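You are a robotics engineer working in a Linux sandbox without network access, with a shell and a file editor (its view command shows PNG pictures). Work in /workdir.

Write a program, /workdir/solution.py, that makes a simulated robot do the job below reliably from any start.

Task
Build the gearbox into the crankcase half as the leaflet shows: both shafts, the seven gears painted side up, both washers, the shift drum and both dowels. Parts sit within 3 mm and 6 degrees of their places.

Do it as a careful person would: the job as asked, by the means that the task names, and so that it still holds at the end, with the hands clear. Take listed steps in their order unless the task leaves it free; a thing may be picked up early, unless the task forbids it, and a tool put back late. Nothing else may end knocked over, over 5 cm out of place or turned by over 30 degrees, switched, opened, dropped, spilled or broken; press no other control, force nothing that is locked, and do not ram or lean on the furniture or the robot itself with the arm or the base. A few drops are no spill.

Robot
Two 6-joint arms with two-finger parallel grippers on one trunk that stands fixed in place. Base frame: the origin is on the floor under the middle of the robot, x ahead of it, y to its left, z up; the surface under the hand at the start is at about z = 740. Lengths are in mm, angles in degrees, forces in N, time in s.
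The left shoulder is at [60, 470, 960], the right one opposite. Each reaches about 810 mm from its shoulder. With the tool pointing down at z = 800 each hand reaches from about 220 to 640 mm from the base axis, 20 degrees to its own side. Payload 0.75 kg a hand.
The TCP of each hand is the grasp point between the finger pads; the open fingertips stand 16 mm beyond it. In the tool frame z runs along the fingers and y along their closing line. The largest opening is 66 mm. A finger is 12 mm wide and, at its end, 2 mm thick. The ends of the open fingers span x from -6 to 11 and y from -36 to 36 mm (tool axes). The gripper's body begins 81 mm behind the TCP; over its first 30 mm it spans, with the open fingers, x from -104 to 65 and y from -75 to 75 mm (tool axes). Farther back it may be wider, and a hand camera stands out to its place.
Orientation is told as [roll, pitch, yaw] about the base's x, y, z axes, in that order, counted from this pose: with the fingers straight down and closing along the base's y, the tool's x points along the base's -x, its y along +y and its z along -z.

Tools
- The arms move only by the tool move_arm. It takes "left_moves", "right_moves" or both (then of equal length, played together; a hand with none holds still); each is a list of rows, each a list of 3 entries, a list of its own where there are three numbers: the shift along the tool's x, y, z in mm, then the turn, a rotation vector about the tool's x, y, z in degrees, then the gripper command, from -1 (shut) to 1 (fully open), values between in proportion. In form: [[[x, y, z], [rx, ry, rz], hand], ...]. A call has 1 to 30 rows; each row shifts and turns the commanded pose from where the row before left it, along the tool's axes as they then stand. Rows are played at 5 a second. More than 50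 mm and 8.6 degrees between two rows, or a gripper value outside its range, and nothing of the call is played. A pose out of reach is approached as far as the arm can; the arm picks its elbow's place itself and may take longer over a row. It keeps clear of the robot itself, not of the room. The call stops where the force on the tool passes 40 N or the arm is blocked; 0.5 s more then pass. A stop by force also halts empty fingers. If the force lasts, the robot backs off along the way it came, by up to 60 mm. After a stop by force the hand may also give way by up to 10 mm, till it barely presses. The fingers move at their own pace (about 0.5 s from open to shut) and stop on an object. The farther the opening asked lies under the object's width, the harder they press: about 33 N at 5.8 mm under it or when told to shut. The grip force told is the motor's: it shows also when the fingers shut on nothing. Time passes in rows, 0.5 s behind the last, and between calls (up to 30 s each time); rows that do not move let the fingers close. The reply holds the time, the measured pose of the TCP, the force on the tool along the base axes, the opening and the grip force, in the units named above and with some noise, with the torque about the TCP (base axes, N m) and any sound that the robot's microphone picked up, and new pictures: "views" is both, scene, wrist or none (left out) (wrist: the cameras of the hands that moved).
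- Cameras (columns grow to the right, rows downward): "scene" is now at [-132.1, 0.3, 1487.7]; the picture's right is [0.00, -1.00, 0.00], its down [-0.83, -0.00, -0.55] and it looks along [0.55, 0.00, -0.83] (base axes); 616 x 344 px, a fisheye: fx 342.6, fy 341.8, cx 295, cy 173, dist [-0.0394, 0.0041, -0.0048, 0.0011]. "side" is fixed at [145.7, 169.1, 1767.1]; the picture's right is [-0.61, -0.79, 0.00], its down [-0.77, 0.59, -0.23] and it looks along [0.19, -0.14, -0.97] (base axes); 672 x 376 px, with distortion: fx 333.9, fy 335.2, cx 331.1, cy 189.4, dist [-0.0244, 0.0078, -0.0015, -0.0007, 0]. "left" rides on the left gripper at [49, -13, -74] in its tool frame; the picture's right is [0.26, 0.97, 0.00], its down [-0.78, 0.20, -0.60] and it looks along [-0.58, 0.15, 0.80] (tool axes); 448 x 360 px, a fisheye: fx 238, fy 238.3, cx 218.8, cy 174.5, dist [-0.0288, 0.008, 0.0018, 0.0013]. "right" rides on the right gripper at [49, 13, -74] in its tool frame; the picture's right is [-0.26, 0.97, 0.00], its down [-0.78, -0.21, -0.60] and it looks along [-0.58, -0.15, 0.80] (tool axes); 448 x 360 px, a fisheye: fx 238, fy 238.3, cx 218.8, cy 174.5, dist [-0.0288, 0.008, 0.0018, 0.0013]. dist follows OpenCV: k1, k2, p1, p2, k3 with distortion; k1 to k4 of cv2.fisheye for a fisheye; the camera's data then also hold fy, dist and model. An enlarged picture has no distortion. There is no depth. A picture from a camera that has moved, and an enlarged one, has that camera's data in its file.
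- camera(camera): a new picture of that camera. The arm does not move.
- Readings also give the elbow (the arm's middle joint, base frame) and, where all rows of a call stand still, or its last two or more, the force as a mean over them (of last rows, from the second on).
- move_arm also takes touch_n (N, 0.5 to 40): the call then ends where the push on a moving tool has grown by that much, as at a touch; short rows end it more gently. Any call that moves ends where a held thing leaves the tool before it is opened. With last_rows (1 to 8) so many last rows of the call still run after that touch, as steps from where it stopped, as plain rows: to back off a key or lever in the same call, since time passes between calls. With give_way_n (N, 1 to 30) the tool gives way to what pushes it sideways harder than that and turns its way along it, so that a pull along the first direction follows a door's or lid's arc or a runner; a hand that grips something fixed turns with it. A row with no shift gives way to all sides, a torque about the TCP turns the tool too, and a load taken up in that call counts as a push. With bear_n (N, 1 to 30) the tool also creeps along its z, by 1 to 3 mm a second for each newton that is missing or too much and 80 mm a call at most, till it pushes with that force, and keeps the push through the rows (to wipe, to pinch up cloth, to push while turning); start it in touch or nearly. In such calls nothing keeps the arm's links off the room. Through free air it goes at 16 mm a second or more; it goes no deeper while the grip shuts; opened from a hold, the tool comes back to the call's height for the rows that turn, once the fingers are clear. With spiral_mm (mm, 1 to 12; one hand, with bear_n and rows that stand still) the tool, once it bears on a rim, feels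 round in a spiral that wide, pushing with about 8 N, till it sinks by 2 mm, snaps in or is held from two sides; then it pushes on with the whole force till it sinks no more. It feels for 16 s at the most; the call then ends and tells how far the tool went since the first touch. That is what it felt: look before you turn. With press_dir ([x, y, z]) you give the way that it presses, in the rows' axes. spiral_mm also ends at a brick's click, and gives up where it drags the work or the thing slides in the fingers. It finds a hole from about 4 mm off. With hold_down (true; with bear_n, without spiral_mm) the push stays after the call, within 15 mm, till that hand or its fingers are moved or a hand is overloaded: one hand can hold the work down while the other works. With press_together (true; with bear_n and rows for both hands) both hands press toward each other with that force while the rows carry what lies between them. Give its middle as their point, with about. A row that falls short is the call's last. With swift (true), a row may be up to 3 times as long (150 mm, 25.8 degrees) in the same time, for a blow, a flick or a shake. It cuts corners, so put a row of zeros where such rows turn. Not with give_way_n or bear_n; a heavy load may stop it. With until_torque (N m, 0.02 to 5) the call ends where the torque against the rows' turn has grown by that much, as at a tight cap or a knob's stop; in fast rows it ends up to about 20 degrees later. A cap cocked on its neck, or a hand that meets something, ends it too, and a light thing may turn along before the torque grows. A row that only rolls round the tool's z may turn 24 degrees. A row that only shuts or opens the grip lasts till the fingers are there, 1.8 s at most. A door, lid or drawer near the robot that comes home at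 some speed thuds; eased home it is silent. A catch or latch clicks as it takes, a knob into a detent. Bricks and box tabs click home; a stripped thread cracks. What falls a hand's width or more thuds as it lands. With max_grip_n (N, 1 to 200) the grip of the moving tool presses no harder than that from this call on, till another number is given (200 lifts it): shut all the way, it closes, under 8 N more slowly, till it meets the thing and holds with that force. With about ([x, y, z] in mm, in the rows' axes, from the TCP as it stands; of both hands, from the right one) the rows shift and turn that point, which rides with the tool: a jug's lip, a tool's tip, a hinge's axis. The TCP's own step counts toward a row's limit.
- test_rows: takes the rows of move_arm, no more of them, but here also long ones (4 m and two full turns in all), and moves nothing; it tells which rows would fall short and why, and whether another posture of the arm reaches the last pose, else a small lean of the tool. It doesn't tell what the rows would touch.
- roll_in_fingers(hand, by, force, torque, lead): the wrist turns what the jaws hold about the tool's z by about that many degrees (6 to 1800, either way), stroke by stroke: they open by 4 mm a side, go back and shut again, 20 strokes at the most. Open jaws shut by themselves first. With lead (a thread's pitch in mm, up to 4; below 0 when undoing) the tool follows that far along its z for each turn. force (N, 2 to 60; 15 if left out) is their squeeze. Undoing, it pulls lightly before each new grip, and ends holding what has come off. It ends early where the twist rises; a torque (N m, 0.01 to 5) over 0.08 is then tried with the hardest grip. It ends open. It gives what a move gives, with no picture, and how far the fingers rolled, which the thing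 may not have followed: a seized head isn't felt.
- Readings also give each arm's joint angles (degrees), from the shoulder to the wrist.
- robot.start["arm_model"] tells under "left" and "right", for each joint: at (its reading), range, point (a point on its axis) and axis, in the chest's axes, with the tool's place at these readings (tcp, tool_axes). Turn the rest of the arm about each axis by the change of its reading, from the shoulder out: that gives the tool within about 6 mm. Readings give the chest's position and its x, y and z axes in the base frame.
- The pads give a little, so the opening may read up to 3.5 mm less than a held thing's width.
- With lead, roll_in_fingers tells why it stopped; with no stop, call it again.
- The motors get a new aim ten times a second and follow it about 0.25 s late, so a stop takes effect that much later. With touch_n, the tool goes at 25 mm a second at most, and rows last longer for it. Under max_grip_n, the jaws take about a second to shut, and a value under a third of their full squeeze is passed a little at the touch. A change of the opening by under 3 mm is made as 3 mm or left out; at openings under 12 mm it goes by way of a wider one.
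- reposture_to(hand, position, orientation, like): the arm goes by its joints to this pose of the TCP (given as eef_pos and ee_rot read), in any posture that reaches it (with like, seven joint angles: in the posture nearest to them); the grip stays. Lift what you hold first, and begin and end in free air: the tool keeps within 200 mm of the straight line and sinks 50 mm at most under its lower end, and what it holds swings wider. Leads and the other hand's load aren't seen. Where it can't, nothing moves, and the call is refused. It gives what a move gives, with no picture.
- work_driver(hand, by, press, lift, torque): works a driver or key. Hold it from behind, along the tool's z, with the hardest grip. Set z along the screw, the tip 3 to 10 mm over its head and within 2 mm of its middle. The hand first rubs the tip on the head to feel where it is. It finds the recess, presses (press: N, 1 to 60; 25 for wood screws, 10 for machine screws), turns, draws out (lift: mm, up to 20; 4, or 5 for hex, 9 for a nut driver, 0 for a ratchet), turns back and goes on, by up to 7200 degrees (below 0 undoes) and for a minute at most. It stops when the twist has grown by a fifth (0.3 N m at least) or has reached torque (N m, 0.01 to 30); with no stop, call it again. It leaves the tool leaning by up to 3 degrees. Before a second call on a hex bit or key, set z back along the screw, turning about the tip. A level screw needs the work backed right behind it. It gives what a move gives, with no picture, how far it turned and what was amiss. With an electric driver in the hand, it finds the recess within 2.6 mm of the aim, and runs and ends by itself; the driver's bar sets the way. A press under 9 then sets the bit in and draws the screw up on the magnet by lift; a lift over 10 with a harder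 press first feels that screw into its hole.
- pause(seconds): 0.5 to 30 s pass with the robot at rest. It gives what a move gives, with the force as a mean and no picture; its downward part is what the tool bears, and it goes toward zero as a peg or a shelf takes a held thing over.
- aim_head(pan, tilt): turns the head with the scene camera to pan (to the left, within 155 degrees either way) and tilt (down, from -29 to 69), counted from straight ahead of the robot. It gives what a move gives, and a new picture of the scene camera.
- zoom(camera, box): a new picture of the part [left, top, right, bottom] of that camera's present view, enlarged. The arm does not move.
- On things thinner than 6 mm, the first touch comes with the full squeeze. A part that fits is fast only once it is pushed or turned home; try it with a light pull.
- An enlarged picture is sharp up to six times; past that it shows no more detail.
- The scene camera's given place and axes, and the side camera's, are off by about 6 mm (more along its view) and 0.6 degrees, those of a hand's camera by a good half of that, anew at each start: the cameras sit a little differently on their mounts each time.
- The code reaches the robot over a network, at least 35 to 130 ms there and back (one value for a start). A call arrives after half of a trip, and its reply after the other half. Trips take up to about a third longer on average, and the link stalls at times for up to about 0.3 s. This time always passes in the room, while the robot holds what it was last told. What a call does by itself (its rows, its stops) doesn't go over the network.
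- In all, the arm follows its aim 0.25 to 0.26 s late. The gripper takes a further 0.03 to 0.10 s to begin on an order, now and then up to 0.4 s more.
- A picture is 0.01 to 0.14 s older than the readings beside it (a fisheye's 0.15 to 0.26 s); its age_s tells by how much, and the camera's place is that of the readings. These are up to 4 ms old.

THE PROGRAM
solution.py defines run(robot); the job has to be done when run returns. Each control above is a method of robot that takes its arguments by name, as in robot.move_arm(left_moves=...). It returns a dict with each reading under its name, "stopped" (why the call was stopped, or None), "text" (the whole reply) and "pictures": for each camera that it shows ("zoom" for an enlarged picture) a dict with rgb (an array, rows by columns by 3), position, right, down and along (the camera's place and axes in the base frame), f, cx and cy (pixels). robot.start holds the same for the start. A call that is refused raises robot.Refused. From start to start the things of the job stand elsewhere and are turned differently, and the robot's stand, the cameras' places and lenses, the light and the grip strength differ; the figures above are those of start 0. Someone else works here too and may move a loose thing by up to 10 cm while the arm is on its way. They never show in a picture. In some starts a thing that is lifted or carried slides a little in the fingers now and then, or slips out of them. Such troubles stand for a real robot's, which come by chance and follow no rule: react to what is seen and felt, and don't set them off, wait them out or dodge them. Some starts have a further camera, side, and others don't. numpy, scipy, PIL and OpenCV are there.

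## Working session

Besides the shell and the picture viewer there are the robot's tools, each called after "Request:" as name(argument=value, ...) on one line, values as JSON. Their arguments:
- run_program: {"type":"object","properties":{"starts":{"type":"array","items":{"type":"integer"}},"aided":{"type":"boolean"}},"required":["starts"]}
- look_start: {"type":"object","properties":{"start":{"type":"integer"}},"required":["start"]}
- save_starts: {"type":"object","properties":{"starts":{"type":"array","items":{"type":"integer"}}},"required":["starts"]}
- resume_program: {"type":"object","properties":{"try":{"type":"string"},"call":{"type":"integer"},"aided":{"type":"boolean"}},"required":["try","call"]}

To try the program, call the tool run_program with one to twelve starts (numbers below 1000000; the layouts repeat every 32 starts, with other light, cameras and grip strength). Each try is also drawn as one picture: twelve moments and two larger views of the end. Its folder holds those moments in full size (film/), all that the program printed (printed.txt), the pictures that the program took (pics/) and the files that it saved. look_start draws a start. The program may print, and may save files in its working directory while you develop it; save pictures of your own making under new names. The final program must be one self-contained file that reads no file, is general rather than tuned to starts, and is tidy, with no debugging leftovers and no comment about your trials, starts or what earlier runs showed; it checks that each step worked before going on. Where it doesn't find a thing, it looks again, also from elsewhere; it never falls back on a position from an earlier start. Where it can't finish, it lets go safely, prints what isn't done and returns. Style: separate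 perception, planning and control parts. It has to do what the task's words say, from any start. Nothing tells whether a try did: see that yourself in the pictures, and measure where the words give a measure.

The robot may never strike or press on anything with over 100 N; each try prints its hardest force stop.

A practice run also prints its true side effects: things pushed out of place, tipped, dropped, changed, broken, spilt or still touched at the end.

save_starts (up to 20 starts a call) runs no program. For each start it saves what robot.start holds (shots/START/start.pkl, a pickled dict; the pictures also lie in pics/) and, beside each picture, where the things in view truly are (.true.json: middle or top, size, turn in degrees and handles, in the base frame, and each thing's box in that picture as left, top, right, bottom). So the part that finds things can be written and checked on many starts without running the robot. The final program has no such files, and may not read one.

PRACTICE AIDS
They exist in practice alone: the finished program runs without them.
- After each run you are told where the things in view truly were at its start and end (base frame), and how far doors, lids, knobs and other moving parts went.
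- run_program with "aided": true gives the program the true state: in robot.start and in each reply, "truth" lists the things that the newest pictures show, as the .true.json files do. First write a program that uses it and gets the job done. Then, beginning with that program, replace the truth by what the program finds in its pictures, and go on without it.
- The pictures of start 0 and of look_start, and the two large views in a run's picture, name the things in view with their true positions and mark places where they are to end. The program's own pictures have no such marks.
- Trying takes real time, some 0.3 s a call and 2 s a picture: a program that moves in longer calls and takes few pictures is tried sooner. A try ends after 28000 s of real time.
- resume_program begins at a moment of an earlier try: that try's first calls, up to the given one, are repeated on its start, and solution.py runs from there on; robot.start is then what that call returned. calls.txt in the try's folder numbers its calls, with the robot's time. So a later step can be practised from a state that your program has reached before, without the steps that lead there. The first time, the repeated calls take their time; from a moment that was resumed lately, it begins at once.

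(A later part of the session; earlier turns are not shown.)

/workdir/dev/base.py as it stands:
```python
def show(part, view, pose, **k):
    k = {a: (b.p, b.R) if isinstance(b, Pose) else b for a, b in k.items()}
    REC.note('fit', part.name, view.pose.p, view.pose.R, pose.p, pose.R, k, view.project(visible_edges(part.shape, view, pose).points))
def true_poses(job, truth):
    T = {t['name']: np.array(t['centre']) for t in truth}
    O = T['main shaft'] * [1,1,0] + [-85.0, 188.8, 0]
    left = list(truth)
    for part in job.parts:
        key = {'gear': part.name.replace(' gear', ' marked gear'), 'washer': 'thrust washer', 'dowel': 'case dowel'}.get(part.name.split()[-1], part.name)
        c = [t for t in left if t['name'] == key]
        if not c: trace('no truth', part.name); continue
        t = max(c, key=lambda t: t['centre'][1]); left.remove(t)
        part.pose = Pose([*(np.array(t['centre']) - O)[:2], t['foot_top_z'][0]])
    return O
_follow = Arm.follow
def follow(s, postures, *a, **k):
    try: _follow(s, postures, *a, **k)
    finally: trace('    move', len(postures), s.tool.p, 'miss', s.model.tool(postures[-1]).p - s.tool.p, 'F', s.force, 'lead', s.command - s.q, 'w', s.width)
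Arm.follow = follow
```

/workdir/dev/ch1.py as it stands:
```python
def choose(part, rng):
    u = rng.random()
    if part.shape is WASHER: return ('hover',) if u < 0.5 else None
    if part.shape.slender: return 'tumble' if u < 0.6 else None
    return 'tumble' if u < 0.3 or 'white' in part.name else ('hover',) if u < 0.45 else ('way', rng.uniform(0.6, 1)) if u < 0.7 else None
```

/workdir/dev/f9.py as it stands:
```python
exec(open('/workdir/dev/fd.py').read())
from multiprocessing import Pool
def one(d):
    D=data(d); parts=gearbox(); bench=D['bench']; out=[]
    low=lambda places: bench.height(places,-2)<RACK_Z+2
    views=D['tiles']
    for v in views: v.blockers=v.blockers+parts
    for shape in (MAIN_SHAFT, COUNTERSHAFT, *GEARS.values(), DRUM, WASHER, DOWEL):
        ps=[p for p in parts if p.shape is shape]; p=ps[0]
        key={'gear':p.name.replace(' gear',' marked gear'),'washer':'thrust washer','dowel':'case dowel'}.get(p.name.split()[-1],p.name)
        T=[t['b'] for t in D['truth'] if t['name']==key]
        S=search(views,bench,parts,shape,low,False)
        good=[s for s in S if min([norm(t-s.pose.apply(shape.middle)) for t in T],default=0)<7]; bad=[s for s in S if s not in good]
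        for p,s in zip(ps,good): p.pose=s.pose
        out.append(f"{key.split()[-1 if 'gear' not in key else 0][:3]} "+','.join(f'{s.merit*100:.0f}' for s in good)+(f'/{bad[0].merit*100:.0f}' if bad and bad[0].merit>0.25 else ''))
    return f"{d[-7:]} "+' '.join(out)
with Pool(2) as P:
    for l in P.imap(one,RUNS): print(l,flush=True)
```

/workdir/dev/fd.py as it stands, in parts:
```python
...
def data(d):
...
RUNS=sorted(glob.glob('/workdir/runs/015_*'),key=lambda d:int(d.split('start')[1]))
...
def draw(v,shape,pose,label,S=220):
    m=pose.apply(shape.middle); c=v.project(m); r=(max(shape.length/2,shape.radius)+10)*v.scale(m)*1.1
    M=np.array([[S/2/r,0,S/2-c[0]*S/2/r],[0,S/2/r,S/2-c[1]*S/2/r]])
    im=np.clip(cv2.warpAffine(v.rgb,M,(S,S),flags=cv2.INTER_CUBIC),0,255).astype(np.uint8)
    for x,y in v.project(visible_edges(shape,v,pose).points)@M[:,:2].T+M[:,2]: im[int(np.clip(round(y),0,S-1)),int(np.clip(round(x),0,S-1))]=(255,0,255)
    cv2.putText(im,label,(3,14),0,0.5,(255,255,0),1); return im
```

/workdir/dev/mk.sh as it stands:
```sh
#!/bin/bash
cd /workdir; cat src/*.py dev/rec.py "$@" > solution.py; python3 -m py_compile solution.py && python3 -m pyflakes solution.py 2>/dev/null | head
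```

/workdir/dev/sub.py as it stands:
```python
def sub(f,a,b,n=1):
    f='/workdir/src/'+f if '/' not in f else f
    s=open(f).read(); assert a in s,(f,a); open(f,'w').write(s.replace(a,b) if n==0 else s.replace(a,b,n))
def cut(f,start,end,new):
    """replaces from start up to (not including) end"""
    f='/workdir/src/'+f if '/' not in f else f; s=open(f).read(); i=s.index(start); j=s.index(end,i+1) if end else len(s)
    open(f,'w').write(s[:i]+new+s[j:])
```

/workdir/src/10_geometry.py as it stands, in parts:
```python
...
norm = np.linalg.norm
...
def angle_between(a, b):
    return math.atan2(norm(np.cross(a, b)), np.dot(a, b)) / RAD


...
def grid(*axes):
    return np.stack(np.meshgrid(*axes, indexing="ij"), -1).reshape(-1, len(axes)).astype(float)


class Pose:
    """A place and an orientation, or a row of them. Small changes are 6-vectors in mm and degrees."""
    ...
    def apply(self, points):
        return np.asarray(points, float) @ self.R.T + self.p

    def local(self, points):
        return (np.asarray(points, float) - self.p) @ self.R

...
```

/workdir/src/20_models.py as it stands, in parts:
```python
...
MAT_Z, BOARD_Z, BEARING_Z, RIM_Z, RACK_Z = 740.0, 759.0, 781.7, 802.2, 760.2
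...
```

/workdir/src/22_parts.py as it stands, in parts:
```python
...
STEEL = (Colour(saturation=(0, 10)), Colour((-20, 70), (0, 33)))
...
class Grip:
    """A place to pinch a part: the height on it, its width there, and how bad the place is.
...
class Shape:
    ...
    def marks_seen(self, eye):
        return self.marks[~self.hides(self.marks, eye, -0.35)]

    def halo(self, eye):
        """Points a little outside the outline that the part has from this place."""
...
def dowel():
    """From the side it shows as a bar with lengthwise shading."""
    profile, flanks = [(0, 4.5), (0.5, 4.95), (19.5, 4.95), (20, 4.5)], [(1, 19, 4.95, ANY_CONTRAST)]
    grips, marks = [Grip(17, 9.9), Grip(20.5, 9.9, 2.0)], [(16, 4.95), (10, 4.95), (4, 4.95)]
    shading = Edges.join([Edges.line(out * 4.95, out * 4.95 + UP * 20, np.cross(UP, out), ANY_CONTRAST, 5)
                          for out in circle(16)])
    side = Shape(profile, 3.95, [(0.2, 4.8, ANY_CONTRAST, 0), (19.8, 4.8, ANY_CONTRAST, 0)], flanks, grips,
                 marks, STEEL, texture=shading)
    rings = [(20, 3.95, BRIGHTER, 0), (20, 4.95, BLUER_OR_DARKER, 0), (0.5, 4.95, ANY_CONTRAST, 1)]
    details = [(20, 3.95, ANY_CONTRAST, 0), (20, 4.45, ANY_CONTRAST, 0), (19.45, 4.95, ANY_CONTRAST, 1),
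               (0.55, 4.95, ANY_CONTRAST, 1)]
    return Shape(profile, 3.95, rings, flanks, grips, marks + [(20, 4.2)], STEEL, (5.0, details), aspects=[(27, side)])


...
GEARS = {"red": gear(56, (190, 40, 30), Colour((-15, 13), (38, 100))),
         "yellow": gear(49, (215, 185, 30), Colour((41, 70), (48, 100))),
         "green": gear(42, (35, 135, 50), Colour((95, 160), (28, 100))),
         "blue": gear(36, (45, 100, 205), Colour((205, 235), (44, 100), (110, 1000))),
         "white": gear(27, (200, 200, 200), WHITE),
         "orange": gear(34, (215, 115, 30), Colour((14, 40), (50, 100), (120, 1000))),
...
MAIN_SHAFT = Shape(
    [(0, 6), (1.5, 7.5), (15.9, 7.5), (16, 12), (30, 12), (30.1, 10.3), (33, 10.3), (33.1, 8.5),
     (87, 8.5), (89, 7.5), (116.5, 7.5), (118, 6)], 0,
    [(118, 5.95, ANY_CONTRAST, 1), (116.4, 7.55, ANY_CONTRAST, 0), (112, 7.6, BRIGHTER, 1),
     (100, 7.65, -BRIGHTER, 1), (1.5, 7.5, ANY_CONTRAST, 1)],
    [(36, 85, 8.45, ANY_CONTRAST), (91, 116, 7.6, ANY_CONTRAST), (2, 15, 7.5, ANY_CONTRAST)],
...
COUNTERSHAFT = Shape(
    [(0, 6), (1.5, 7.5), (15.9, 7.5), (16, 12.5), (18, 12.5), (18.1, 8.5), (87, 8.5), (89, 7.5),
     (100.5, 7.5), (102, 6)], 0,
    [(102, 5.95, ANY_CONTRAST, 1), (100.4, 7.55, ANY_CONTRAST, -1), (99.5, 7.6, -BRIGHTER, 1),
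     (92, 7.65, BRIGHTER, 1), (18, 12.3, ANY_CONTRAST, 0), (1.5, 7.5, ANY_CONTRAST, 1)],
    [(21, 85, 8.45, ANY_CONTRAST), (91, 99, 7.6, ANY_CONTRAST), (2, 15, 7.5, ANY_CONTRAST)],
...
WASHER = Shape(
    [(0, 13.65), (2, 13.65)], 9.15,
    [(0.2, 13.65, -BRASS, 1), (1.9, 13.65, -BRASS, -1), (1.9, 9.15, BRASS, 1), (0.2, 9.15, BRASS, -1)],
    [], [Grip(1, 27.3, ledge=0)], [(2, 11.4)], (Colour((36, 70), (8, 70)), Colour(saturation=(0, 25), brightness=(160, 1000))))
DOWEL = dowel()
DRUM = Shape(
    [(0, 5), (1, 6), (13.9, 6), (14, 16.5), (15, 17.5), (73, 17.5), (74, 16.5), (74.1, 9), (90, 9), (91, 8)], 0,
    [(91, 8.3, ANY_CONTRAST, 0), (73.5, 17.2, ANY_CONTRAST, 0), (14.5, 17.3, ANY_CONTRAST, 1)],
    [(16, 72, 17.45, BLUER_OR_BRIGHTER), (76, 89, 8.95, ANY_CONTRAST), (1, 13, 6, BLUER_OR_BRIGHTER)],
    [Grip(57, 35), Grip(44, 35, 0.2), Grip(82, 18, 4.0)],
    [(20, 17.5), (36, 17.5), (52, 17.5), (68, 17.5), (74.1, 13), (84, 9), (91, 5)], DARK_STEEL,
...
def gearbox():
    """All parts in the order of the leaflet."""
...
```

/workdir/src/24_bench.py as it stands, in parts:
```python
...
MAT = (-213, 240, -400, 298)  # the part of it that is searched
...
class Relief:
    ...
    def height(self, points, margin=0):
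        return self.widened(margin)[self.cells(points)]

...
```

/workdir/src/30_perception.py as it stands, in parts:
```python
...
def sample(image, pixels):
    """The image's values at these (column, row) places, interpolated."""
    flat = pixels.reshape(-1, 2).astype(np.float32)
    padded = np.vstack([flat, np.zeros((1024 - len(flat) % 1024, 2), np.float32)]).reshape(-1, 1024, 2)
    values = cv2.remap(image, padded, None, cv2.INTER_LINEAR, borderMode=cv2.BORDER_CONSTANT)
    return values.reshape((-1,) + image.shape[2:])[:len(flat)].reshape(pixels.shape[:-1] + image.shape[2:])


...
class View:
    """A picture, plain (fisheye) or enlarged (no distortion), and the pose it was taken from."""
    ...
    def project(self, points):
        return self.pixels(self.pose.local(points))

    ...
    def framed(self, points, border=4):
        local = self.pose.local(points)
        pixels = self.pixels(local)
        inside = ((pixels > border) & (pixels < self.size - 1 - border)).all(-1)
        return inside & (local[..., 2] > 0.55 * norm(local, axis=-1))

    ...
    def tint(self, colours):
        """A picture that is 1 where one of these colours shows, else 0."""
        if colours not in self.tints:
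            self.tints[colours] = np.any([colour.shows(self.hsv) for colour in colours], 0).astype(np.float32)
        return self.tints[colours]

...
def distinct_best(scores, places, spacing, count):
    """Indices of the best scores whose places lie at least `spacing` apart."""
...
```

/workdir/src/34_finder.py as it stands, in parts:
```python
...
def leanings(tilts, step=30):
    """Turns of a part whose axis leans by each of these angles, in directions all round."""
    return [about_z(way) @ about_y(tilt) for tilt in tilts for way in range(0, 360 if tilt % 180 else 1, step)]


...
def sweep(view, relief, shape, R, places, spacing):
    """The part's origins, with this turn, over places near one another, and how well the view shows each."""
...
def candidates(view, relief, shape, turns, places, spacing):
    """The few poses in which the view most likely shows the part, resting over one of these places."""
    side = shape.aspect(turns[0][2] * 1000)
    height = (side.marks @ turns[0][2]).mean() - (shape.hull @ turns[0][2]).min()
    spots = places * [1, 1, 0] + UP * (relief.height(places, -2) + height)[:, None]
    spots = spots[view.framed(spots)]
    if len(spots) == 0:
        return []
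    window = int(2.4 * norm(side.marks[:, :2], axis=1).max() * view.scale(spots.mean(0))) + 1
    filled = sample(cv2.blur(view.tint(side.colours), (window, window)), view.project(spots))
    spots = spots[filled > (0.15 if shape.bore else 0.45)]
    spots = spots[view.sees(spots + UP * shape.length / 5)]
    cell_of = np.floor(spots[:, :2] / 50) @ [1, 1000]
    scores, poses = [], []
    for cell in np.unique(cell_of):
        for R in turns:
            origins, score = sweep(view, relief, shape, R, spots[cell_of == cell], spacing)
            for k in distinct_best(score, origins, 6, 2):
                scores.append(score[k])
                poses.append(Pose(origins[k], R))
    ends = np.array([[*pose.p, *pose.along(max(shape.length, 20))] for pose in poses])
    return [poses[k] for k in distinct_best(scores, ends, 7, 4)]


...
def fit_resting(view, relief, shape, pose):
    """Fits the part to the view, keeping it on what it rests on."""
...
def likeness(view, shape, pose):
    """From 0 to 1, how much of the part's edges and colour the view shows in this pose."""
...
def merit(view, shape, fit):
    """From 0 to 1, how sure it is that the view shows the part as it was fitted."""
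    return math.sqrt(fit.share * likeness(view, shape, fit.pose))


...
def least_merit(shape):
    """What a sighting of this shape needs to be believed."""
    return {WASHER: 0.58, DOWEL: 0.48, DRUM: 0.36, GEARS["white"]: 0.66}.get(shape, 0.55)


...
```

```bash
cd /workdir && cat dev/fd.py && python3 - <<'E'
exec(open('dev/sub.py').read())
sub('22_parts.py','''    grips, marks = [Grip(17, 9.9), Grip(20.5, 9.9, 2.0)], [(16, 4.95), (10, 4.95), (4, 4.95)]
''','''    grips = [Grip(17, 9.9), Grip(20.5, 9.9, 2.0)]
''')
sub('22_parts.py','''                 marks, STEEL, texture=shading)''','''                 [(16, 4.95), (10, 4.95), (4, 4.95)], STEEL, texture=shading)''')
sub('22_parts.py','''grips, marks + [(20, 4.2)], STEEL, (5.0, details)''','''grips, [(20, 4.2)], STEEL, (5.0, details)''')
sub('60_job.py','for shape in (MAIN_SHAFT, COUNTERSHAFT, *GEARS','for shape in (COUNTERSHAFT, MAIN_SHAFT, *GEARS')
sub('34_finder.py','{WASHER: 0.58, DOWEL: 0.48, DRUM: 0.36,','{WASHER: 0.58, DOWEL: 0.48, DRUM: 0.36, MAIN_SHAFT: 0.45,')
sub('dev/f8.py','(MAIN_SHAFT, COUNTERSHAFT,','(COUNTERSHAFT, MAIN_SHAFT,')
sub('dev/f9.py','(MAIN_SHAFT, COUNTERSHAFT,','(COUNTERSHAFT, MAIN_SHAFT,')
E
grep -n "DOWEL" src_old4/22_parts.py | head; sed -n '/^DOWEL/,/^DRUM/p' src_old4/22_parts.py; OMP_NUM_THREADS=1 timeout 560 python3 dev/f9.py
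```

```text
"""finder data"""
import sys; sys.path.insert(0,'/workdir/dev')
from off import *
import time
exec(source())
def trace(*a): pass
def data(d):
    log,notes=load(d)
    sc=[n for n in notes if n[1]=='scene'][0]
    cam=Pose(sc[2],sc[3]); base=Pose(sc[4],sc[5])@Pose(-shoulder('left'))
    bench=Relief.of_bench(base)
    truth=[n for n in notes if n[1]=='truth'][0][2]
    T={t['name']:np.array(t['centre']) for t in truth}; O=T['main shaft']*[1,1,0]+[-85,188.8,0]
    for t in truth: t['b']=np.array(t['centre'])-O
    i=[k for k,l in enumerate(log) if l[0]=='aim_head'][0]
    B=white_balance(View(picture(log,i),cam)); scene=View(picture(log,i),cam,B,[bench])
    HB={}
    for n in notes:
        if n[1]=='view' and log[n[0]][1]['camera'] not in HB:
            b=white_balance(View(picture(log,n[0]),Pose(n[3],n[4]),1,[Fingers(Pose(n[5],n[6]),n[7])]))
            if (b!=1).any(): HB[log[n[0]][1]['camera']]=b
    tiles=[View(picture(log,n[0]),cam,B,[bench]) for n in notes if n[1]=='tile']
    hands=[View(picture(log,n[0]),Pose(n[3],n[4]),HB.get(log[n[0]][1]['camera'],1),[Fingers(Pose(n[5],n[6]),n[7]),bench]) for n in notes if n[1]=='view']
    drums=[View(picture(log,n[0]),Pose(n[3],n[4]),HB.get(log[n[0]][1]['camera'],1),[Fingers(Pose(n[5],n[6]),n[7]),bench]) for n in notes if n[1]=='drum']
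    return dict(bench=bench,truth=truth,scene=scene,tiles=tiles,hands=hands,drums=drums,base=base)
RUNS=sorted(glob.glob('/workdir/runs/015_*'),key=lambda d:int(d.split('start')[1]))
NAMES={**{c+' marked gear':GEARS[c] for c in GEARS},'thrust washer':WASHER,'case dowel':DOWEL,'shift drum':DRUM}

def draw(v,shape,pose,label,S=220):
    m=pose.apply(shape.middle); c=v.project(m); r=(max(shape.length/2,shape.radius)+10)*v.scale(m)*1.1
    M=np.array([[S/2/r,0,S/2-c[0]*S/2/r],[0,S/2/r,S/2-c[1]*S/2/r]])
    im=np.clip(cv2.warpAffine(v.rgb,M,(S,S),flags=cv2.INTER_CUBIC),0,255).astype(np.uint8)
    for x,y in v.project(visible_edges(shape,v,pose).points)@M[:,:2].T+M[:,2]: im[int(np.clip(round(y),0,S-1)),int(np.clip(round(x),0,S-1))]=(255,0,255)
    cv2.putText(im,label,(3,14),0,0.5,(255,255,0),1); return im
150:DOWEL = Shape(
216:            Part("left dowel", DOWEL, DOWEL_BOSSES[0], RIM_Z - 8, RIM_Z),
217:            Part("right dowel", DOWEL, DOWEL_BOSSES[1], RIM_Z - 8, RIM_Z)]
DOWEL = Shape(
    [(0, 4.5), (0.5, 4.95), (19.5, 4.95), (20, 4.5)], 3.95,
    [(20, 3.95, BRIGHTER, 0), (20, 4.95, BLUER_OR_DARKER, 0), (0.5, 4.95, ANY_CONTRAST, 1)],
    [(1, 19, 4.95, ANY_CONTRAST)], [Grip(17, 9.9), Grip(20.5, 9.9, 2.0)],
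    [(20, 4.2)], STEEL,
    (5.0, [(20, 3.95, ANY_CONTRAST, 0), (20, 4.45, ANY_CONTRAST, 0), (19.45, 4.95, ANY_CONTRAST, 1),
           (0.55, 4.95, ANY_CONTRAST, 1)]))
DRUM = Shape(
_start2 cou 82/47 sha 78 red 79 yel 75/40 gre 81 blu 82 whi 83/41 ora 81 pur 83 dru 60/31 was 88,82/26 dow 73,57/37
_start3 cou 80/52 sha 80 red 81 yel 84/40 gre 81 blu 83 whi 82/27 ora 81 pur 85 dru 67/30 was 91,88/28 dow 67/31
_start4 cou 81/55 sha 82 red 78 yel 84/41 gre 84 blu 85 whi 82/51 ora 81 pur 79 dru 39/26 was 82,79/29 dow 75/39
start10 cou 85/41 sha 66 red 77 yel 83/40 gre 81 blu 81 whi 80/43 ora 70 pur 82 dru 67/28 was 90,86/28 dow 64/31
start11 cou 83/54 sha 81 red 79 yel 84/42 gre 80 blu 83 whi 81/42 ora 82 pur 81 dru 52/30 was 91,67/34 dow 68,66/36
start12 cou 81/55 sha 82 red 78 yel 81/41 gre 80 blu 83 whi 81/49 ora 82 pur 83 dru /27 was 90,85/33 dow 73,64/41
start13 cou 82/56 sha 83 red 78 yel 80/42 gre 81 blu 83 whi 83/47 ora 78 pur 83 dru 71/26 was 91,88/28 dow 74,60/36
start14 cou 79/45 sha 71 red 78 yel 81/44 gre 81 blu 80 whi 81/29 ora 81 pur 80 dru 71/30 was 91,87/30 dow 71,65/34
start16 cou 83/41 sha 75 red 75 yel 82/38 gre 79 blu 85 whi 81/45 ora 80 pur 82 dru 52/30 was 88,86/36 dow 74,56/34
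start17 cou 82/45 sha 79 red 79 yel 81/41 gre 83 blu 85 whi 80/45 ora 77 pur 80 dru 59/33 was 91,85/28 dow 73/37
start25 cou 84/33 sha 56 red 79 yel 83/37 gre 77 blu 84 whi 80/42 ora 74 pur 81 dru 45/29 was 88,78/27 dow 69,67/37
start26 cou 84/38 sha 59 red 76 yel 83/41 gre 81 blu 79 whi 79/29 ora 81 pur 83 dru 68/30 was 84,79/30 dow 76,68/28
```

```bash
cd /workdir && cat > dev/f10.py <<'E'
exec(open('/workdir/dev/fd.py').read())
ims=[]
for d in RUNS:
    n=int(d.split('start')[1])
    if n not in (4,12,25,14): continue
    D=data(d); bench=D['bench']; parts=gearbox()
    t=[t for t in D['truth'] if t['name']=='shift drum'][0]
    print(n,t['b'].round(1),t.get('tilt'),t.get('turn'))
    for v in D['tiles']:
        if not v.framed(t['b']): continue
        # brute force over yaw at the true middle
        best=[]
        for R in leanings([90],5):
            pose=Pose(t['b']-R@DRUM.middle,R)
            o,s=sweep(v,bench,DRUM,R,t['b'][None]+grid(range(-4,5,2),range(-4,5,2),[0]),3)
            best.append((s.max(initial=0),likeness(v,DRUM,pose),pose))
        b=max(best,key=lambda b:b[1]); 
        pl=grid(np.arange(*MAT[:2],3),np.arange(*MAT[2:],3),[0]); pl=pl[bench.height(pl,-2)<RACK_Z+2]
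        cs=candidates(v,bench,DRUM,leanings([90],15),pl,3)
        print('  sweep',round(b[0],2),'like',round(b[1],2),'cands',[(round(norm(c.apply(DRUM.middle)-t['b'])),round(angle_between(c.axis,b[2].axis))) for c in cs])
        f=fit_resting(v,bench,DRUM,b[2]); print('  fit',f.matched,f.expected,round(likeness(v,DRUM,f.pose),2),round(merit(v,DRUM,f),2),(f.pose.apply(DRUM.middle)-t['b']).round(1))
        eye=f.pose.local(v.pose.p)
        sh=lambda P: sample(v.tint(DRUM.colours),v.project(f.pose.apply(P))).mean()
        print('  marks',round(sh(DRUM.marks_seen(eye)),2),'halo',round(sh(DRUM.halo(eye)),2))
        ims.append(draw(v,DRUM,f.pose,str(n),330))
        v2=View.__new__(View); v2.__dict__=dict(v.__dict__); v2.rgb=np.repeat(v.tint(DRUM.colours)[...,None]*255,3,2); ims.append(draw(v2,DRUM,f.pose,str(n),330))
while len(ims)%4: ims.append(ims[0]*0)
cv2.imwrite('/workdir/view/f10.png',np.vstack([np.hstack(ims[i:i+4]) for i in range(0,len(ims),4)])[...,::-1])
E
OMP_NUM_THREADS=1 python3 dev/f10.py
```

```text
4 [ -69.  -178.8  767. ] 90 None
  sweep 0.16 like 0.38 cands [(3, 0), (17, 180), (15, 0), (11, 180)]
  fit 71 145 0.4 0.43 [-0.5  0.3  1.4]
  marks 0.73 halo 0.05
  sweep 0.04 like 0.19 cands [(25, 105), (7, 180), (23, 120), (19, 135)]
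  fit 23 78 0.17 0.21 [0.4 3.9 1.1]
  marks 0.43 halo 0.03
  sweep 0.15 like 0.37 cands [(3, 0), (17, 180), (11, 180), (17, 165)]
  fit 71 145 0.37 0.42 [-0.8  0.3  1.4]
  marks 0.69 halo 0.04
12 [ 148.  -105.8  757. ] 90 None
  sweep 0.23 like 0.36 cands [(92, 10), (89, 5), (93, 5), (92, 175)]
  fit 60 131 0.46 0.44 [-1.2 -0.5  1.1]
  marks 0.82 halo 0.03
14 [ -13.  -139.8  786. ] 19 None
  sweep 0.08 like 0.24 cands [(30, 0), (39, 0), (35, 0), (16, 15)]
  fit 35 116 0.27 0.28 [  3.7  -3.1 -17.7]
  marks 0.81 halo 0.17
  sweep 0.21 like 0.24 cands [(39, 5), (29, 5), (37, 175), (39, 5)]
  fit 27 111 0.21 0.22 [  7.3  -2.9 -17.8]
  marks 0.82 halo 0.16
  sweep 0.17 like 0.22 cands [(33, 5), (39, 5), (29, 5), (37, 175)]
  fit 26 112 0.19 0.2 [  7.1  -3.2 -17.8]
  marks 0.82 halo 0.15
  sweep 0.14 like 0.17 cands [(39, 5), (20, 10), (27, 5), (41, 175)]
  fit 27 113 0.19 0.21 [  8.   -4.2 -20.1]
  marks 0.81 halo 0.14
25 [-154.    -2.8  757. ] 90 None
  sweep 0.22 like 0.47 cands [(2, 175), (3, 5), (5, 10), (15, 170)]
  fit 90 184 0.48 0.47 [-0.6 -0.1  1. ]
  marks 0.86 halo 0.12
```

View /workdir/view/f10.png

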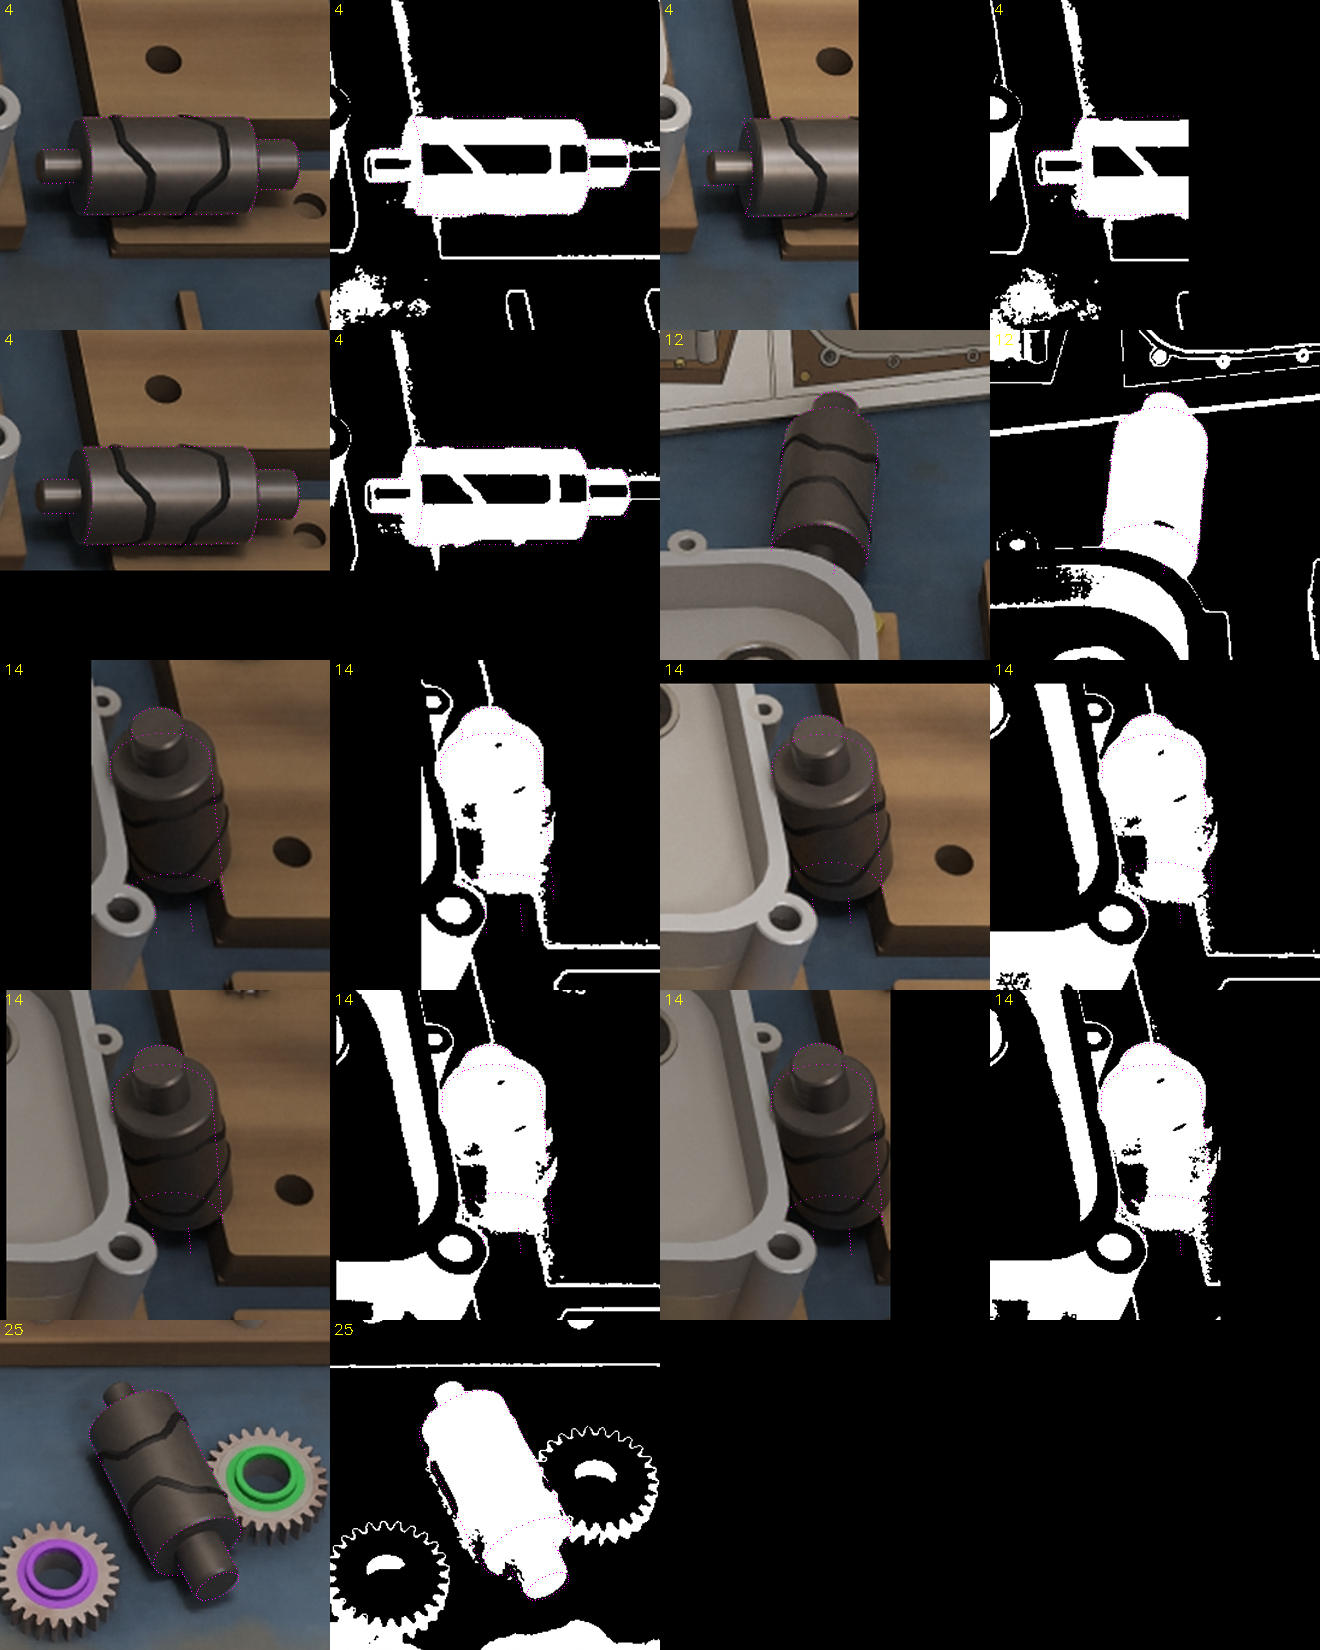

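```bash
cd /workdir && python3 - <<'E'
exec(open('dev/sub.py').read())
sub('34_finder.py','''    return [poses[k] for k in distinct_best(scores, ends, 7, 4)]
''','''    chosen = {*distinct_best(scores, ends, 7, 3), *distinct_best(scores, ends, max(20, shape.length * 0.8), 3)}
    return [poses[k] for k in sorted(chosen)]
''')
E
OMP_NUM_THREADS=1 python3 dev/f10.py | grep -A1 "^12"; cat dev/h13.py | head -40; cat dev/p4.py
```

```text
12 [ 148.  -105.8  757. ] 90 None
  sweep 0.23 like 0.36 cands [(5, 5), (89, 5), (93, 5), (92, 175), (92, 10)]
exec(open('/workdir/dev/fd.py').read())
def redo(run,i,slide=0):
    log,notes=load(run); n=[n for n in notes if n[0]==i and n[1]=='fit'][0]; k=n[7]; cam=Pose(n[3],n[4]); tool=Pose(*k['tool']); guess=Pose(*k['guess']).raised(slide)
    shape=[p for p in gearbox() if p.name==n[2]][0].shape; bl=[Fingers(tool,k['width'])]
    view=View(picture(log,i-1),cam,k['balance'],bl); close=View(picture(log,i),cam,k['balance'],bl); t0=time.time()
    sunk = [guess.raised(-depth) for depth in ((0, 16, 32) if shape.length > 50 else (0,))]
    starts = [start for pose in sunk for start in slid_poses(view, shape, tool, pose, 9, range(-36, 37, 12))]
    r = measure_held(view, shape, tool, guess, starts); rough=r.pose
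    starts = [start for pose in (guess, rough) for start in slid_poses(close, shape, tool, pose, 2.5)]
    fit = f1 = measure_held(close, shape, tool, guess, starts)
    if fit.share < 0.7:
        slid = [guess.shifted(tool.R @ shift) for shift in grid([-5, 0, 5], [0], [-5, 0, 5])]
        slid += [guess.raised(-depth) for depth in range(10, 41, 5) if shape.length > 50]
        starts = [start for pose in slid for start in slid_poses(close, shape, tool, pose, 2.5, range(-24, 25, 12))]
        fit = measure_held(close, shape, tool, guess, [fit.pose, *starts])
    print(run,i,n[2],'rough',r.matched,r.expected,rough.p-guess.p,'first',f1.matched,f1.expected,f1.pose.p-guess.p,'final',fit.matched,fit.expected,fit.pose.p-guess.p,'old',n[5]-guess.p,round(time.time()-t0))
    return [draw(close,shape,fit.pose,str(i),450),draw(view,shape,rough,'plain',450)]
if __name__=='__main__':
    ims=sum((redo(*[a.split(':')[0]]+[int(x) for x in a.split(':')[1:]]) for a in sys.argv[1:]),[]); montage(ims,4,'h13.png')
exec(open('/workdir/dev/layouts.py').read())
from multiprocessing import Pool
def one(i):
    O,bench,parts,models=layout(i); out=[]; t0=time.time()
    for part in parts:
        if part.pose is None: out.append(part.name+' ?'); part.pose=part.seat.pose; continue
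        txt=''
        for leg in range(3):
            relief=bench.with_parts([p for p in parts if p is not part]); t1=time.time()
            c=plan_carry(models,relief,part.shape,part.pose,part.seat)
            if c is None: txt+=' NONE'; break
            if c.take.cost>1.5 or c.leave.cost>2.5 or time.time()-t1>6 or c.cost>3.5:
                txt+=f" {c.take.model.hand[0]}{angle_between(c.take.tool.axis,-UP):.0f}/{angle_between(c.leave.tool.axis,-UP):.0f} {c.take.cost:.1f}+{c.leave.cost:.1f}"+(f" [h{c.take.grasp.grip.height} r{c.take.grasp.roll} g{c.take.grasp.cost:.1f}]" if c.take.grasp.cost>=1.5 else '')+('' if c.seat is part.seat else f" via {c.seat.pose.p[:2].round()} ({time.time()-t1:.0f}s)")
            part.pose=c.seat.pose
            if c.seat is part.seat: break
        part.pose=part.seat.pose
        if txt: out.append(part.name.replace(' gear','').replace("shaft's",'')+txt)
    return f'{i} ({time.time()-t0:.0f}s): '+' | '.join(out)
with Pool(2) as P:
    for l in P.imap(one,[int(a) for a in sys.argv[1:]] or range(32)): print(l,flush=True)
```

```bash
cd /workdir && ls runs | tail -12; grep -h " held " runs/020_start42/trace.txt | head -20 | cut -c1-150; OMP_NUM_THREADS=1 timeout 500 python3 dev/p4.py 4 12 14 25 10 29 6 18 23 11 26
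```

```text
017_start49
017_start51
020_start37
020_start42
020_start44
020_start53
020_start61
020_start63
021_start1
021_start13
021_start3
021_start8
  70 held main shaft 123 163 shift [-1.13 -0.5  -0.9 ] turn [ 0.07 -0.86 -0.01] w 16.1
 108 held countershaft 130 175 shift [-0.31 -0.47 -0.45] turn [-0.14  0.    0.02] w 16.1
 141 held red gear 124 186 shift [ 0.86 -0.18 -0.86] turn [ 0.06  0.04 -0.02] w 54.5
 168 held red gear 141 187 shift [-0.35 -0.27 -0.72] turn [-0.01 -0.67  0.  ] w 54.9
 200 held yellow gear 130 177 shift [-1.74 -0.16  0.42] turn [ 0.6  -0.84 -0.22] w 48.2
 231 held green gear 144 177 shift [-0.58 -0.01 -0.08] turn [ 0.31 -0.13  0.  ] w 41.2
 266 held blue gear 85 127 shift [ 1.57 -0.14  0.01] turn [ 0.01  0.25 -0.  ] w 34.6
 289 STOPPED stopped in row 24 (right hand): the held thing left the tool; the commanded pose is now the measured one
4 (17s): shift drum r40/50 2.4+2.6
12 (18s): counter washer r0/14 0.3+2.7 | main  washer r0/0 0.0+0.2 via [-119.  -25.] (1s) | shift drum r27/18 3.1+0.6 via [-163.  -24.] (9s) r34/56 1.7+3.3
14 (12s): red l44/44 2.2+3.1
25 (13s): red l20/20 0.4+0.5 via [-152.  230.] (2s) r38/38 1.9+1.6 | yellow l0/0 0.0+0.0 via [-119.  170.] (1s) r26/26 1.5+0.7 | white l7/7 0.0+0.2 via [-119.   65.] (1s) | main  washer r0/14 0.1+2.6 | shift drum r34/56 1.5+3.2
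10 (19s): orange l20/20 2.6+0.4 [h13 r0.0 g4.0] via [-130.    5.] (4s) | left dowel r32/32 2.9+1.1 [h17 r0.0 g1.5]
29 (11s): counter washer r0/14 0.0+2.7 | main  washer r10/21 1.5+2.2 | left dowel l32/26 6.3+0.7 [h20.5 r20 g5.5]
6 (12s): counter washer r32/25 49.6+2.1 [h1 r0.0 g2.6] | main  washer r0/0 0.1+0.2 via [-119.  -25.] (1s)
18 (9s): counter washer r7/7 3.0+1.1 | main  washer r0/14 0.0+2.6
23 (11s): red l26/26 1.3+0.7 via [-108.  185.] (1s) | main  washer r0/0 7.3+1.0
11 (13s): red l44/44 2.4+3.1
26 (10s): red l26/26 1.2+0.6 via [-141.   35.] (0s) | white l14/14 0.2+0.5 via [-119.   50.] (2s) r26/26 0.7+3.6 | counter washer r0/14 0.1+2.9 | main  washer r7/21 2.2+3.2
```

```bash
cd /workdir && dev/mk.sh dev/base.py dev/drop2.py dev/ch1.py
```

```text
(no output)
```

Request:
run_program(starts=[4,14,25], aided=true)

```text
start 4: the program ran to its end; ended at 10704 s after 3848 calls; force stops 0; side effects: none; picture: runs/022_start4/film.png
truly, at the start (base frame, mm): main shaft middle [550.0, -255.0, 803.0], turned 90.0 degrees; countershaft middle [500.0, -305.0, 795.0], turned 90.0 degrees; red marked gear middle [540.0, 184.0, 748.0], turned 92.0 degrees; yellow marked gear middle [443.0, 181.0, 748.0], turned -5.0 degrees; green marked gear middle [453.0, 110.0, 748.0], turned -7.0 degrees; blue marked gear middle [372.0, 179.0, 748.0], turned 22.0 degrees; white marked gear middle [342.0, -27.0, 748.0], turned 21.0 degrees; orange marked gear middle [285.0, 190.0, 748.0], turned 95.0 degrees; purple marked gear middle [278.0, -4.0, 748.0], turned 115.0 degrees; thrust washer middle [321.0, -142.0, 741.0], turned 110.0 degrees; case dowel middle [398.0, 114.0, 750.0], turned 20.0 degrees; thrust washer middle [308.0, -342.0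, 741.0], turned 100.0 degrees; case dowel middle [557.0, -338.0, 750.0], turned -97.0 degrees; shift drum middle [396.0, -245.0, 767.0], turned 0.0 degrees; yellow bullet plug middle [374.0, -436.0, 746.0], turned 0.0 degrees; red bullet plug middle [302.0, -436.0, 746.0], turned 0.0 degrees
truly, at the end (base frame, mm): main shaft middle [465.0, -66.0, 823.0], turned 154.0 degrees; countershaft middle [490.0, -57.0, 791.0], turned 156.0 degrees; red marked gear middle [464.0, -137.0, 789.0], turned 142.0 degrees; yellow marked gear middle [457.0, -103.0, 803.0], turned -39.0 degrees; green marked gear middle [456.0, -105.0, 818.0], turned 67.0 degrees; blue marked gear middle [459.0, -112.0, 832.0], turned 91.0 degrees; white marked gear middle [312.0, -195.0, 747.0], turned -152.0 degrees; orange marked gear middle [465.0, -67.0, 873.0], turned -102.0 degrees; purple marked gear middle [622.0, -299.0, 748.0], turned 78.0 degrees; thrust washer middle [321.0, -142.0, 741.0], turned 110.0 degrees; case dowel middle [404.0, 38.0, 804.0], turned 20.0 degrees; thrust washer middle [460.0, -165.0, 790.0], turned -174.0 degrees; case dowel middle [397.0, -177.0, 804.0], turned 30.0 degrees; shift drum middle [323.0, -27.0, 758.0], turned 33.0 degrees; white bullet plug middle [338.0, -466.0, 746.0], turned 0.0 degrees; red bullet plug middle [302.0, -436.0, 746.0], turned 0.0 degrees
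main shaft: it is not where it was seen
main shaft: it is not where it was seen
main shaft: it is not where it was seen
main shaft: it is not where it was seen
main shaft tumble True
countershaft tumble True
red gear: it is not in its seat
red gear: it is nowhere to be seen
red gear None False
yellow gear: it left the fingers
yellow gear: it is not in its seat
yellow gear: it is not where it was seen
yellow gear: it is not in its seat
yellow gear: it is not in its seat
yellow gear: it is not in its seat
yellow gear ('hover',) False
green gear: it left the fingers
green gear: the fingers did not close on it
green gear: it is not where it was seen
green gear: it is not where it was seen
green gear: it is nowhere to be seen
green gear ('way', 0.8189340609363956) False
blue gear: it left the fingers
blue gear: it is not in its seat
blue gear: it is not in its seat
blue gear: it is not where it was seen
blue gear: it is not where it was seen
blue gear: it is not where it was seen
blue gear ('way', 0.8077180436254162) False
white gear: there is no way to take it
white gear tumble False
orange gear None False
purple gear: it does not go in
purple gear: it does not go in
purple gear: it does not go in
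purple gear: it does not go in
purple gear: it does not go in
purple gear: it left the fingers
purple gear None False
countershaft's washer: it is not in its seat
countershaft's washer: it is nowhere to be seen
countershaft's washer None False
main shaft's washer: there is no way to take it
main shaft's washer ('hover',) False
shift drum: it does not find its way in
shift drum: it does not go in
shift drum: it does not find its way in
shift drum: it does not find its way in
shift drum: it does not find its way in
shift drum: it left the fingers
shift drum tumble False
left dowel None True
right dowel None True
calls 3849 real 12856 cpu 6687

start 14: the program ran to its end; ended at 2097 s after 1137 calls; force stops 0; side effects: none; picture: runs/022_start14/film.png
truly, at the start (base frame, mm): main shaft middle [500.0, -305.0, 803.0], turned 90.0 degrees; countershaft middle [450.0, -355.0, 795.0], turned 90.0 degrees; red marked gear middle [534.0, 103.0, 748.0], turned 82.0 degrees; yellow marked gear middle [448.0, 126.0, 748.0], turned 89.0 degrees; green marked gear middle [302.0, 119.0, 748.0], turned -161.0 degrees; blue marked gear middle [240.0, 17.0, 748.0], turned -77.0 degrees; white marked gear middle [370.0, 83.0, 748.0], turned 167.0 degrees; orange marked gear middle [277.0, -133.0, 748.0], turned 42.0 degrees; purple marked gear middle [264.0, -205.0, 748.0], turned -166.0 degrees; thrust washer middle [264.0, -278.0, 741.0], turned 119.0 degrees; case dowel middle [272.0, -389.0, 750.0], turned 17.0 degrees; thrust washer middle [329.0, -421.0, 741.0], turned 96.0 degrees; case dowel middle [297.0, -42.0, 750.0], turned 80.0 degrees; shift drum middle [402.0, -256.0, 786.0], turned -159.0 degrees; yellow bullet plug middle [324.0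, -486.0, 746.0], turned 0.0 degrees; green bullet plug middle [360.0, -536.0, 746.0], turned 0.0 degrees
truly, at the end (base frame, mm): main shaft middle [415.0, -116.0, 825.0], turned -177.0 degrees; countershaft middle [415.0, -155.0, 817.0], turned 149.0 degrees; red marked gear middle [415.0, -155.0, 792.0], turned 94.0 degrees; yellow marked gear middle [415.0, -155.0, 808.0], turned 39.0 degrees; green marked gear middle [415.0, -155.0, 823.0], turned -177.0 degrees; blue marked gear middle [415.0, -155.0, 838.0], turned -20.0 degrees; white marked gear middle [415.0, -116.0, 807.0], turned 19.0 degrees; orange marked gear middle [415.0, -116.0, 822.0], turned 100.0 degrees; purple marked gear middle [415.0, -116.0, 838.0], turned 70.0 degrees; thrust washer middle [415.0, -155.0, 846.0], turned 84.0 degrees; case dowel middle [354.0, -12.0, 804.0], turned 50.0 degrees; thrust washer middle [415.0, -117.0, 846.0], turned -2.0 degrees; case dowel middle [371.0, 111.0, 745.0], turned 150.0 degrees; shift drum middle [453.0, -194.0, 813.0], turned -107.0 degrees; white bullet plug middle [288.0, -516.0, 746.0], turned 0.0 degrees; red bullet plug middle [252.0, -486.0, 746.0], turned 0.0 degrees
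main shaft tumble True
countershaft: it cannot be taken as planned
countershaft tumble True
red gear: it left the fingers
red gear ('way', 0.6321762885981876) True
yellow gear None True
green gear None True
blue gear: it is not where it was seen
blue gear: it left the fingers
blue gear ('hover',) True
white gear tumble True
orange gear None True
purple gear tumble True
countershaft's washer: it left the fingers
countershaft's washer None True
main shaft's washer: it left the fingers
main shaft's washer: it cannot be taken as planned
main shaft's washer None True
shift drum tumble True
left dowel tumble True
right dowel: there is no way to take it
right dowel tumble False
calls 1138 real 1951 cpu 675

start 25: the program ran to its end; ended at 5557 s after 2117 calls; force stops 0; side effects: none; picture: runs/022_start25/film.png
truly, at the start (base frame, mm): main shaft middle [600.0, -255.0, 803.0], turned 90.0 degrees; countershaft middle [550.0, -305.0, 795.0], turned 90.0 degrees; red marked gear middle [603.0, 137.0, 748.0], turned 89.0 degrees; yellow marked gear middle [428.0, 125.0, 748.0], turned -50.0 degrees; green marked gear middle [368.0, -107.0, 748.0], turned -177.0 degrees; blue marked gear middle [344.0, 51.0, 748.0], turned -96.0 degrees; white marked gear middle [393.0, 221.0, 748.0], turned -73.0 degrees; orange marked gear middle [595.0, 206.0, 748.0], turned 127.0 degrees; purple marked gear middle [327.0, -29.0, 748.0], turned 74.0 degrees; thrust washer middle [349.0, -249.0, 745.0], turned 73.0 degrees; case dowel middle [403.0, -173.0, 750.0], turned 14.0 degrees; thrust washer middle [334.0, -303.0, 741.0], turned 90.0 degrees; case dowel middle [366.0, -353.0, 750.0], turned -63.0 degrees; shift drum middle [361.0, -69.0, 757.0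], turned -69.0 degrees; red bullet plug middle [352.0, -436.0, 746.0], turned 0.0 degrees; yellow bullet plug middle [424.0, -436.0, 746.0], turned 0.0 degrees
truly, at the end (base frame, mm): main shaft middle [515.0, -66.0, 825.0], turned 103.0 degrees; countershaft middle [515.0, -105.0, 817.0], turned -168.0 degrees; red marked gear middle [515.0, -105.0, 793.0], turned 142.0 degrees; yellow marked gear middle [515.0, -105.0, 808.0], turned 5.0 degrees; green marked gear middle [358.0, -199.0, 761.0], turned 30.0 degrees; blue marked gear middle [515.0, -105.0, 823.0], turned -112.0 degrees; white marked gear middle [515.0, -66.0, 807.0], turned -105.0 degrees; orange marked gear middle [515.0, -66.0, 823.0], turned 149.0 degrees; purple marked gear middle [515.0, -66.0, 838.0], turned -73.0 degrees; thrust washer middle [515.0, -66.0, 846.0], turned 0.0 degrees; case dowel middle [454.0, 38.0, 804.0], turned 40.0 degrees; thrust washer middle [515.0, -105.0, 831.0], turned 130.0 degrees; case dowel middle [447.0, -177.0, 804.0], turned -15.0 degrees; shift drum middle [553.0, -144.0, 813.0], turned -112.0 degrees; red bullet plug middle [352.0, -436.0, 746.0], turned 0.0 degrees; white bullet plug middle [388.0, -466.0, 746.0], turned 0.0 degrees
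main shaft: it cannot be taken as planned
main shaft tumble True
countershaft: it is not in its seat
countershaft tumble True
red gear None True
yellow gear tumble True
green gear: it left the fingers
green gear: it is not where it was seen
green gear: the fingers did not close on it
green gear: the fingers did not close on it
green gear: the fingers did not close on it
green gear: the fingers did not close on it
green gear ('way', 0.7353233072299554) False
blue gear: it is not where it was seen
blue gear None True
white gear: it is not where it was seen
white gear tumble True
orange gear ('hover',) True
purple gear: it left the fingers
purple gear: it is not where it was seen
purple gear: it is not where it was seen
purple gear ('way', 0.9369628489859557) True
countershaft's washer None True
main shaft's washer None True
shift drum None True
left dowel None True
right dowel: the fingers did not close on it
right dowel tumble True
calls 2118 real 5853 cpu 2921
```

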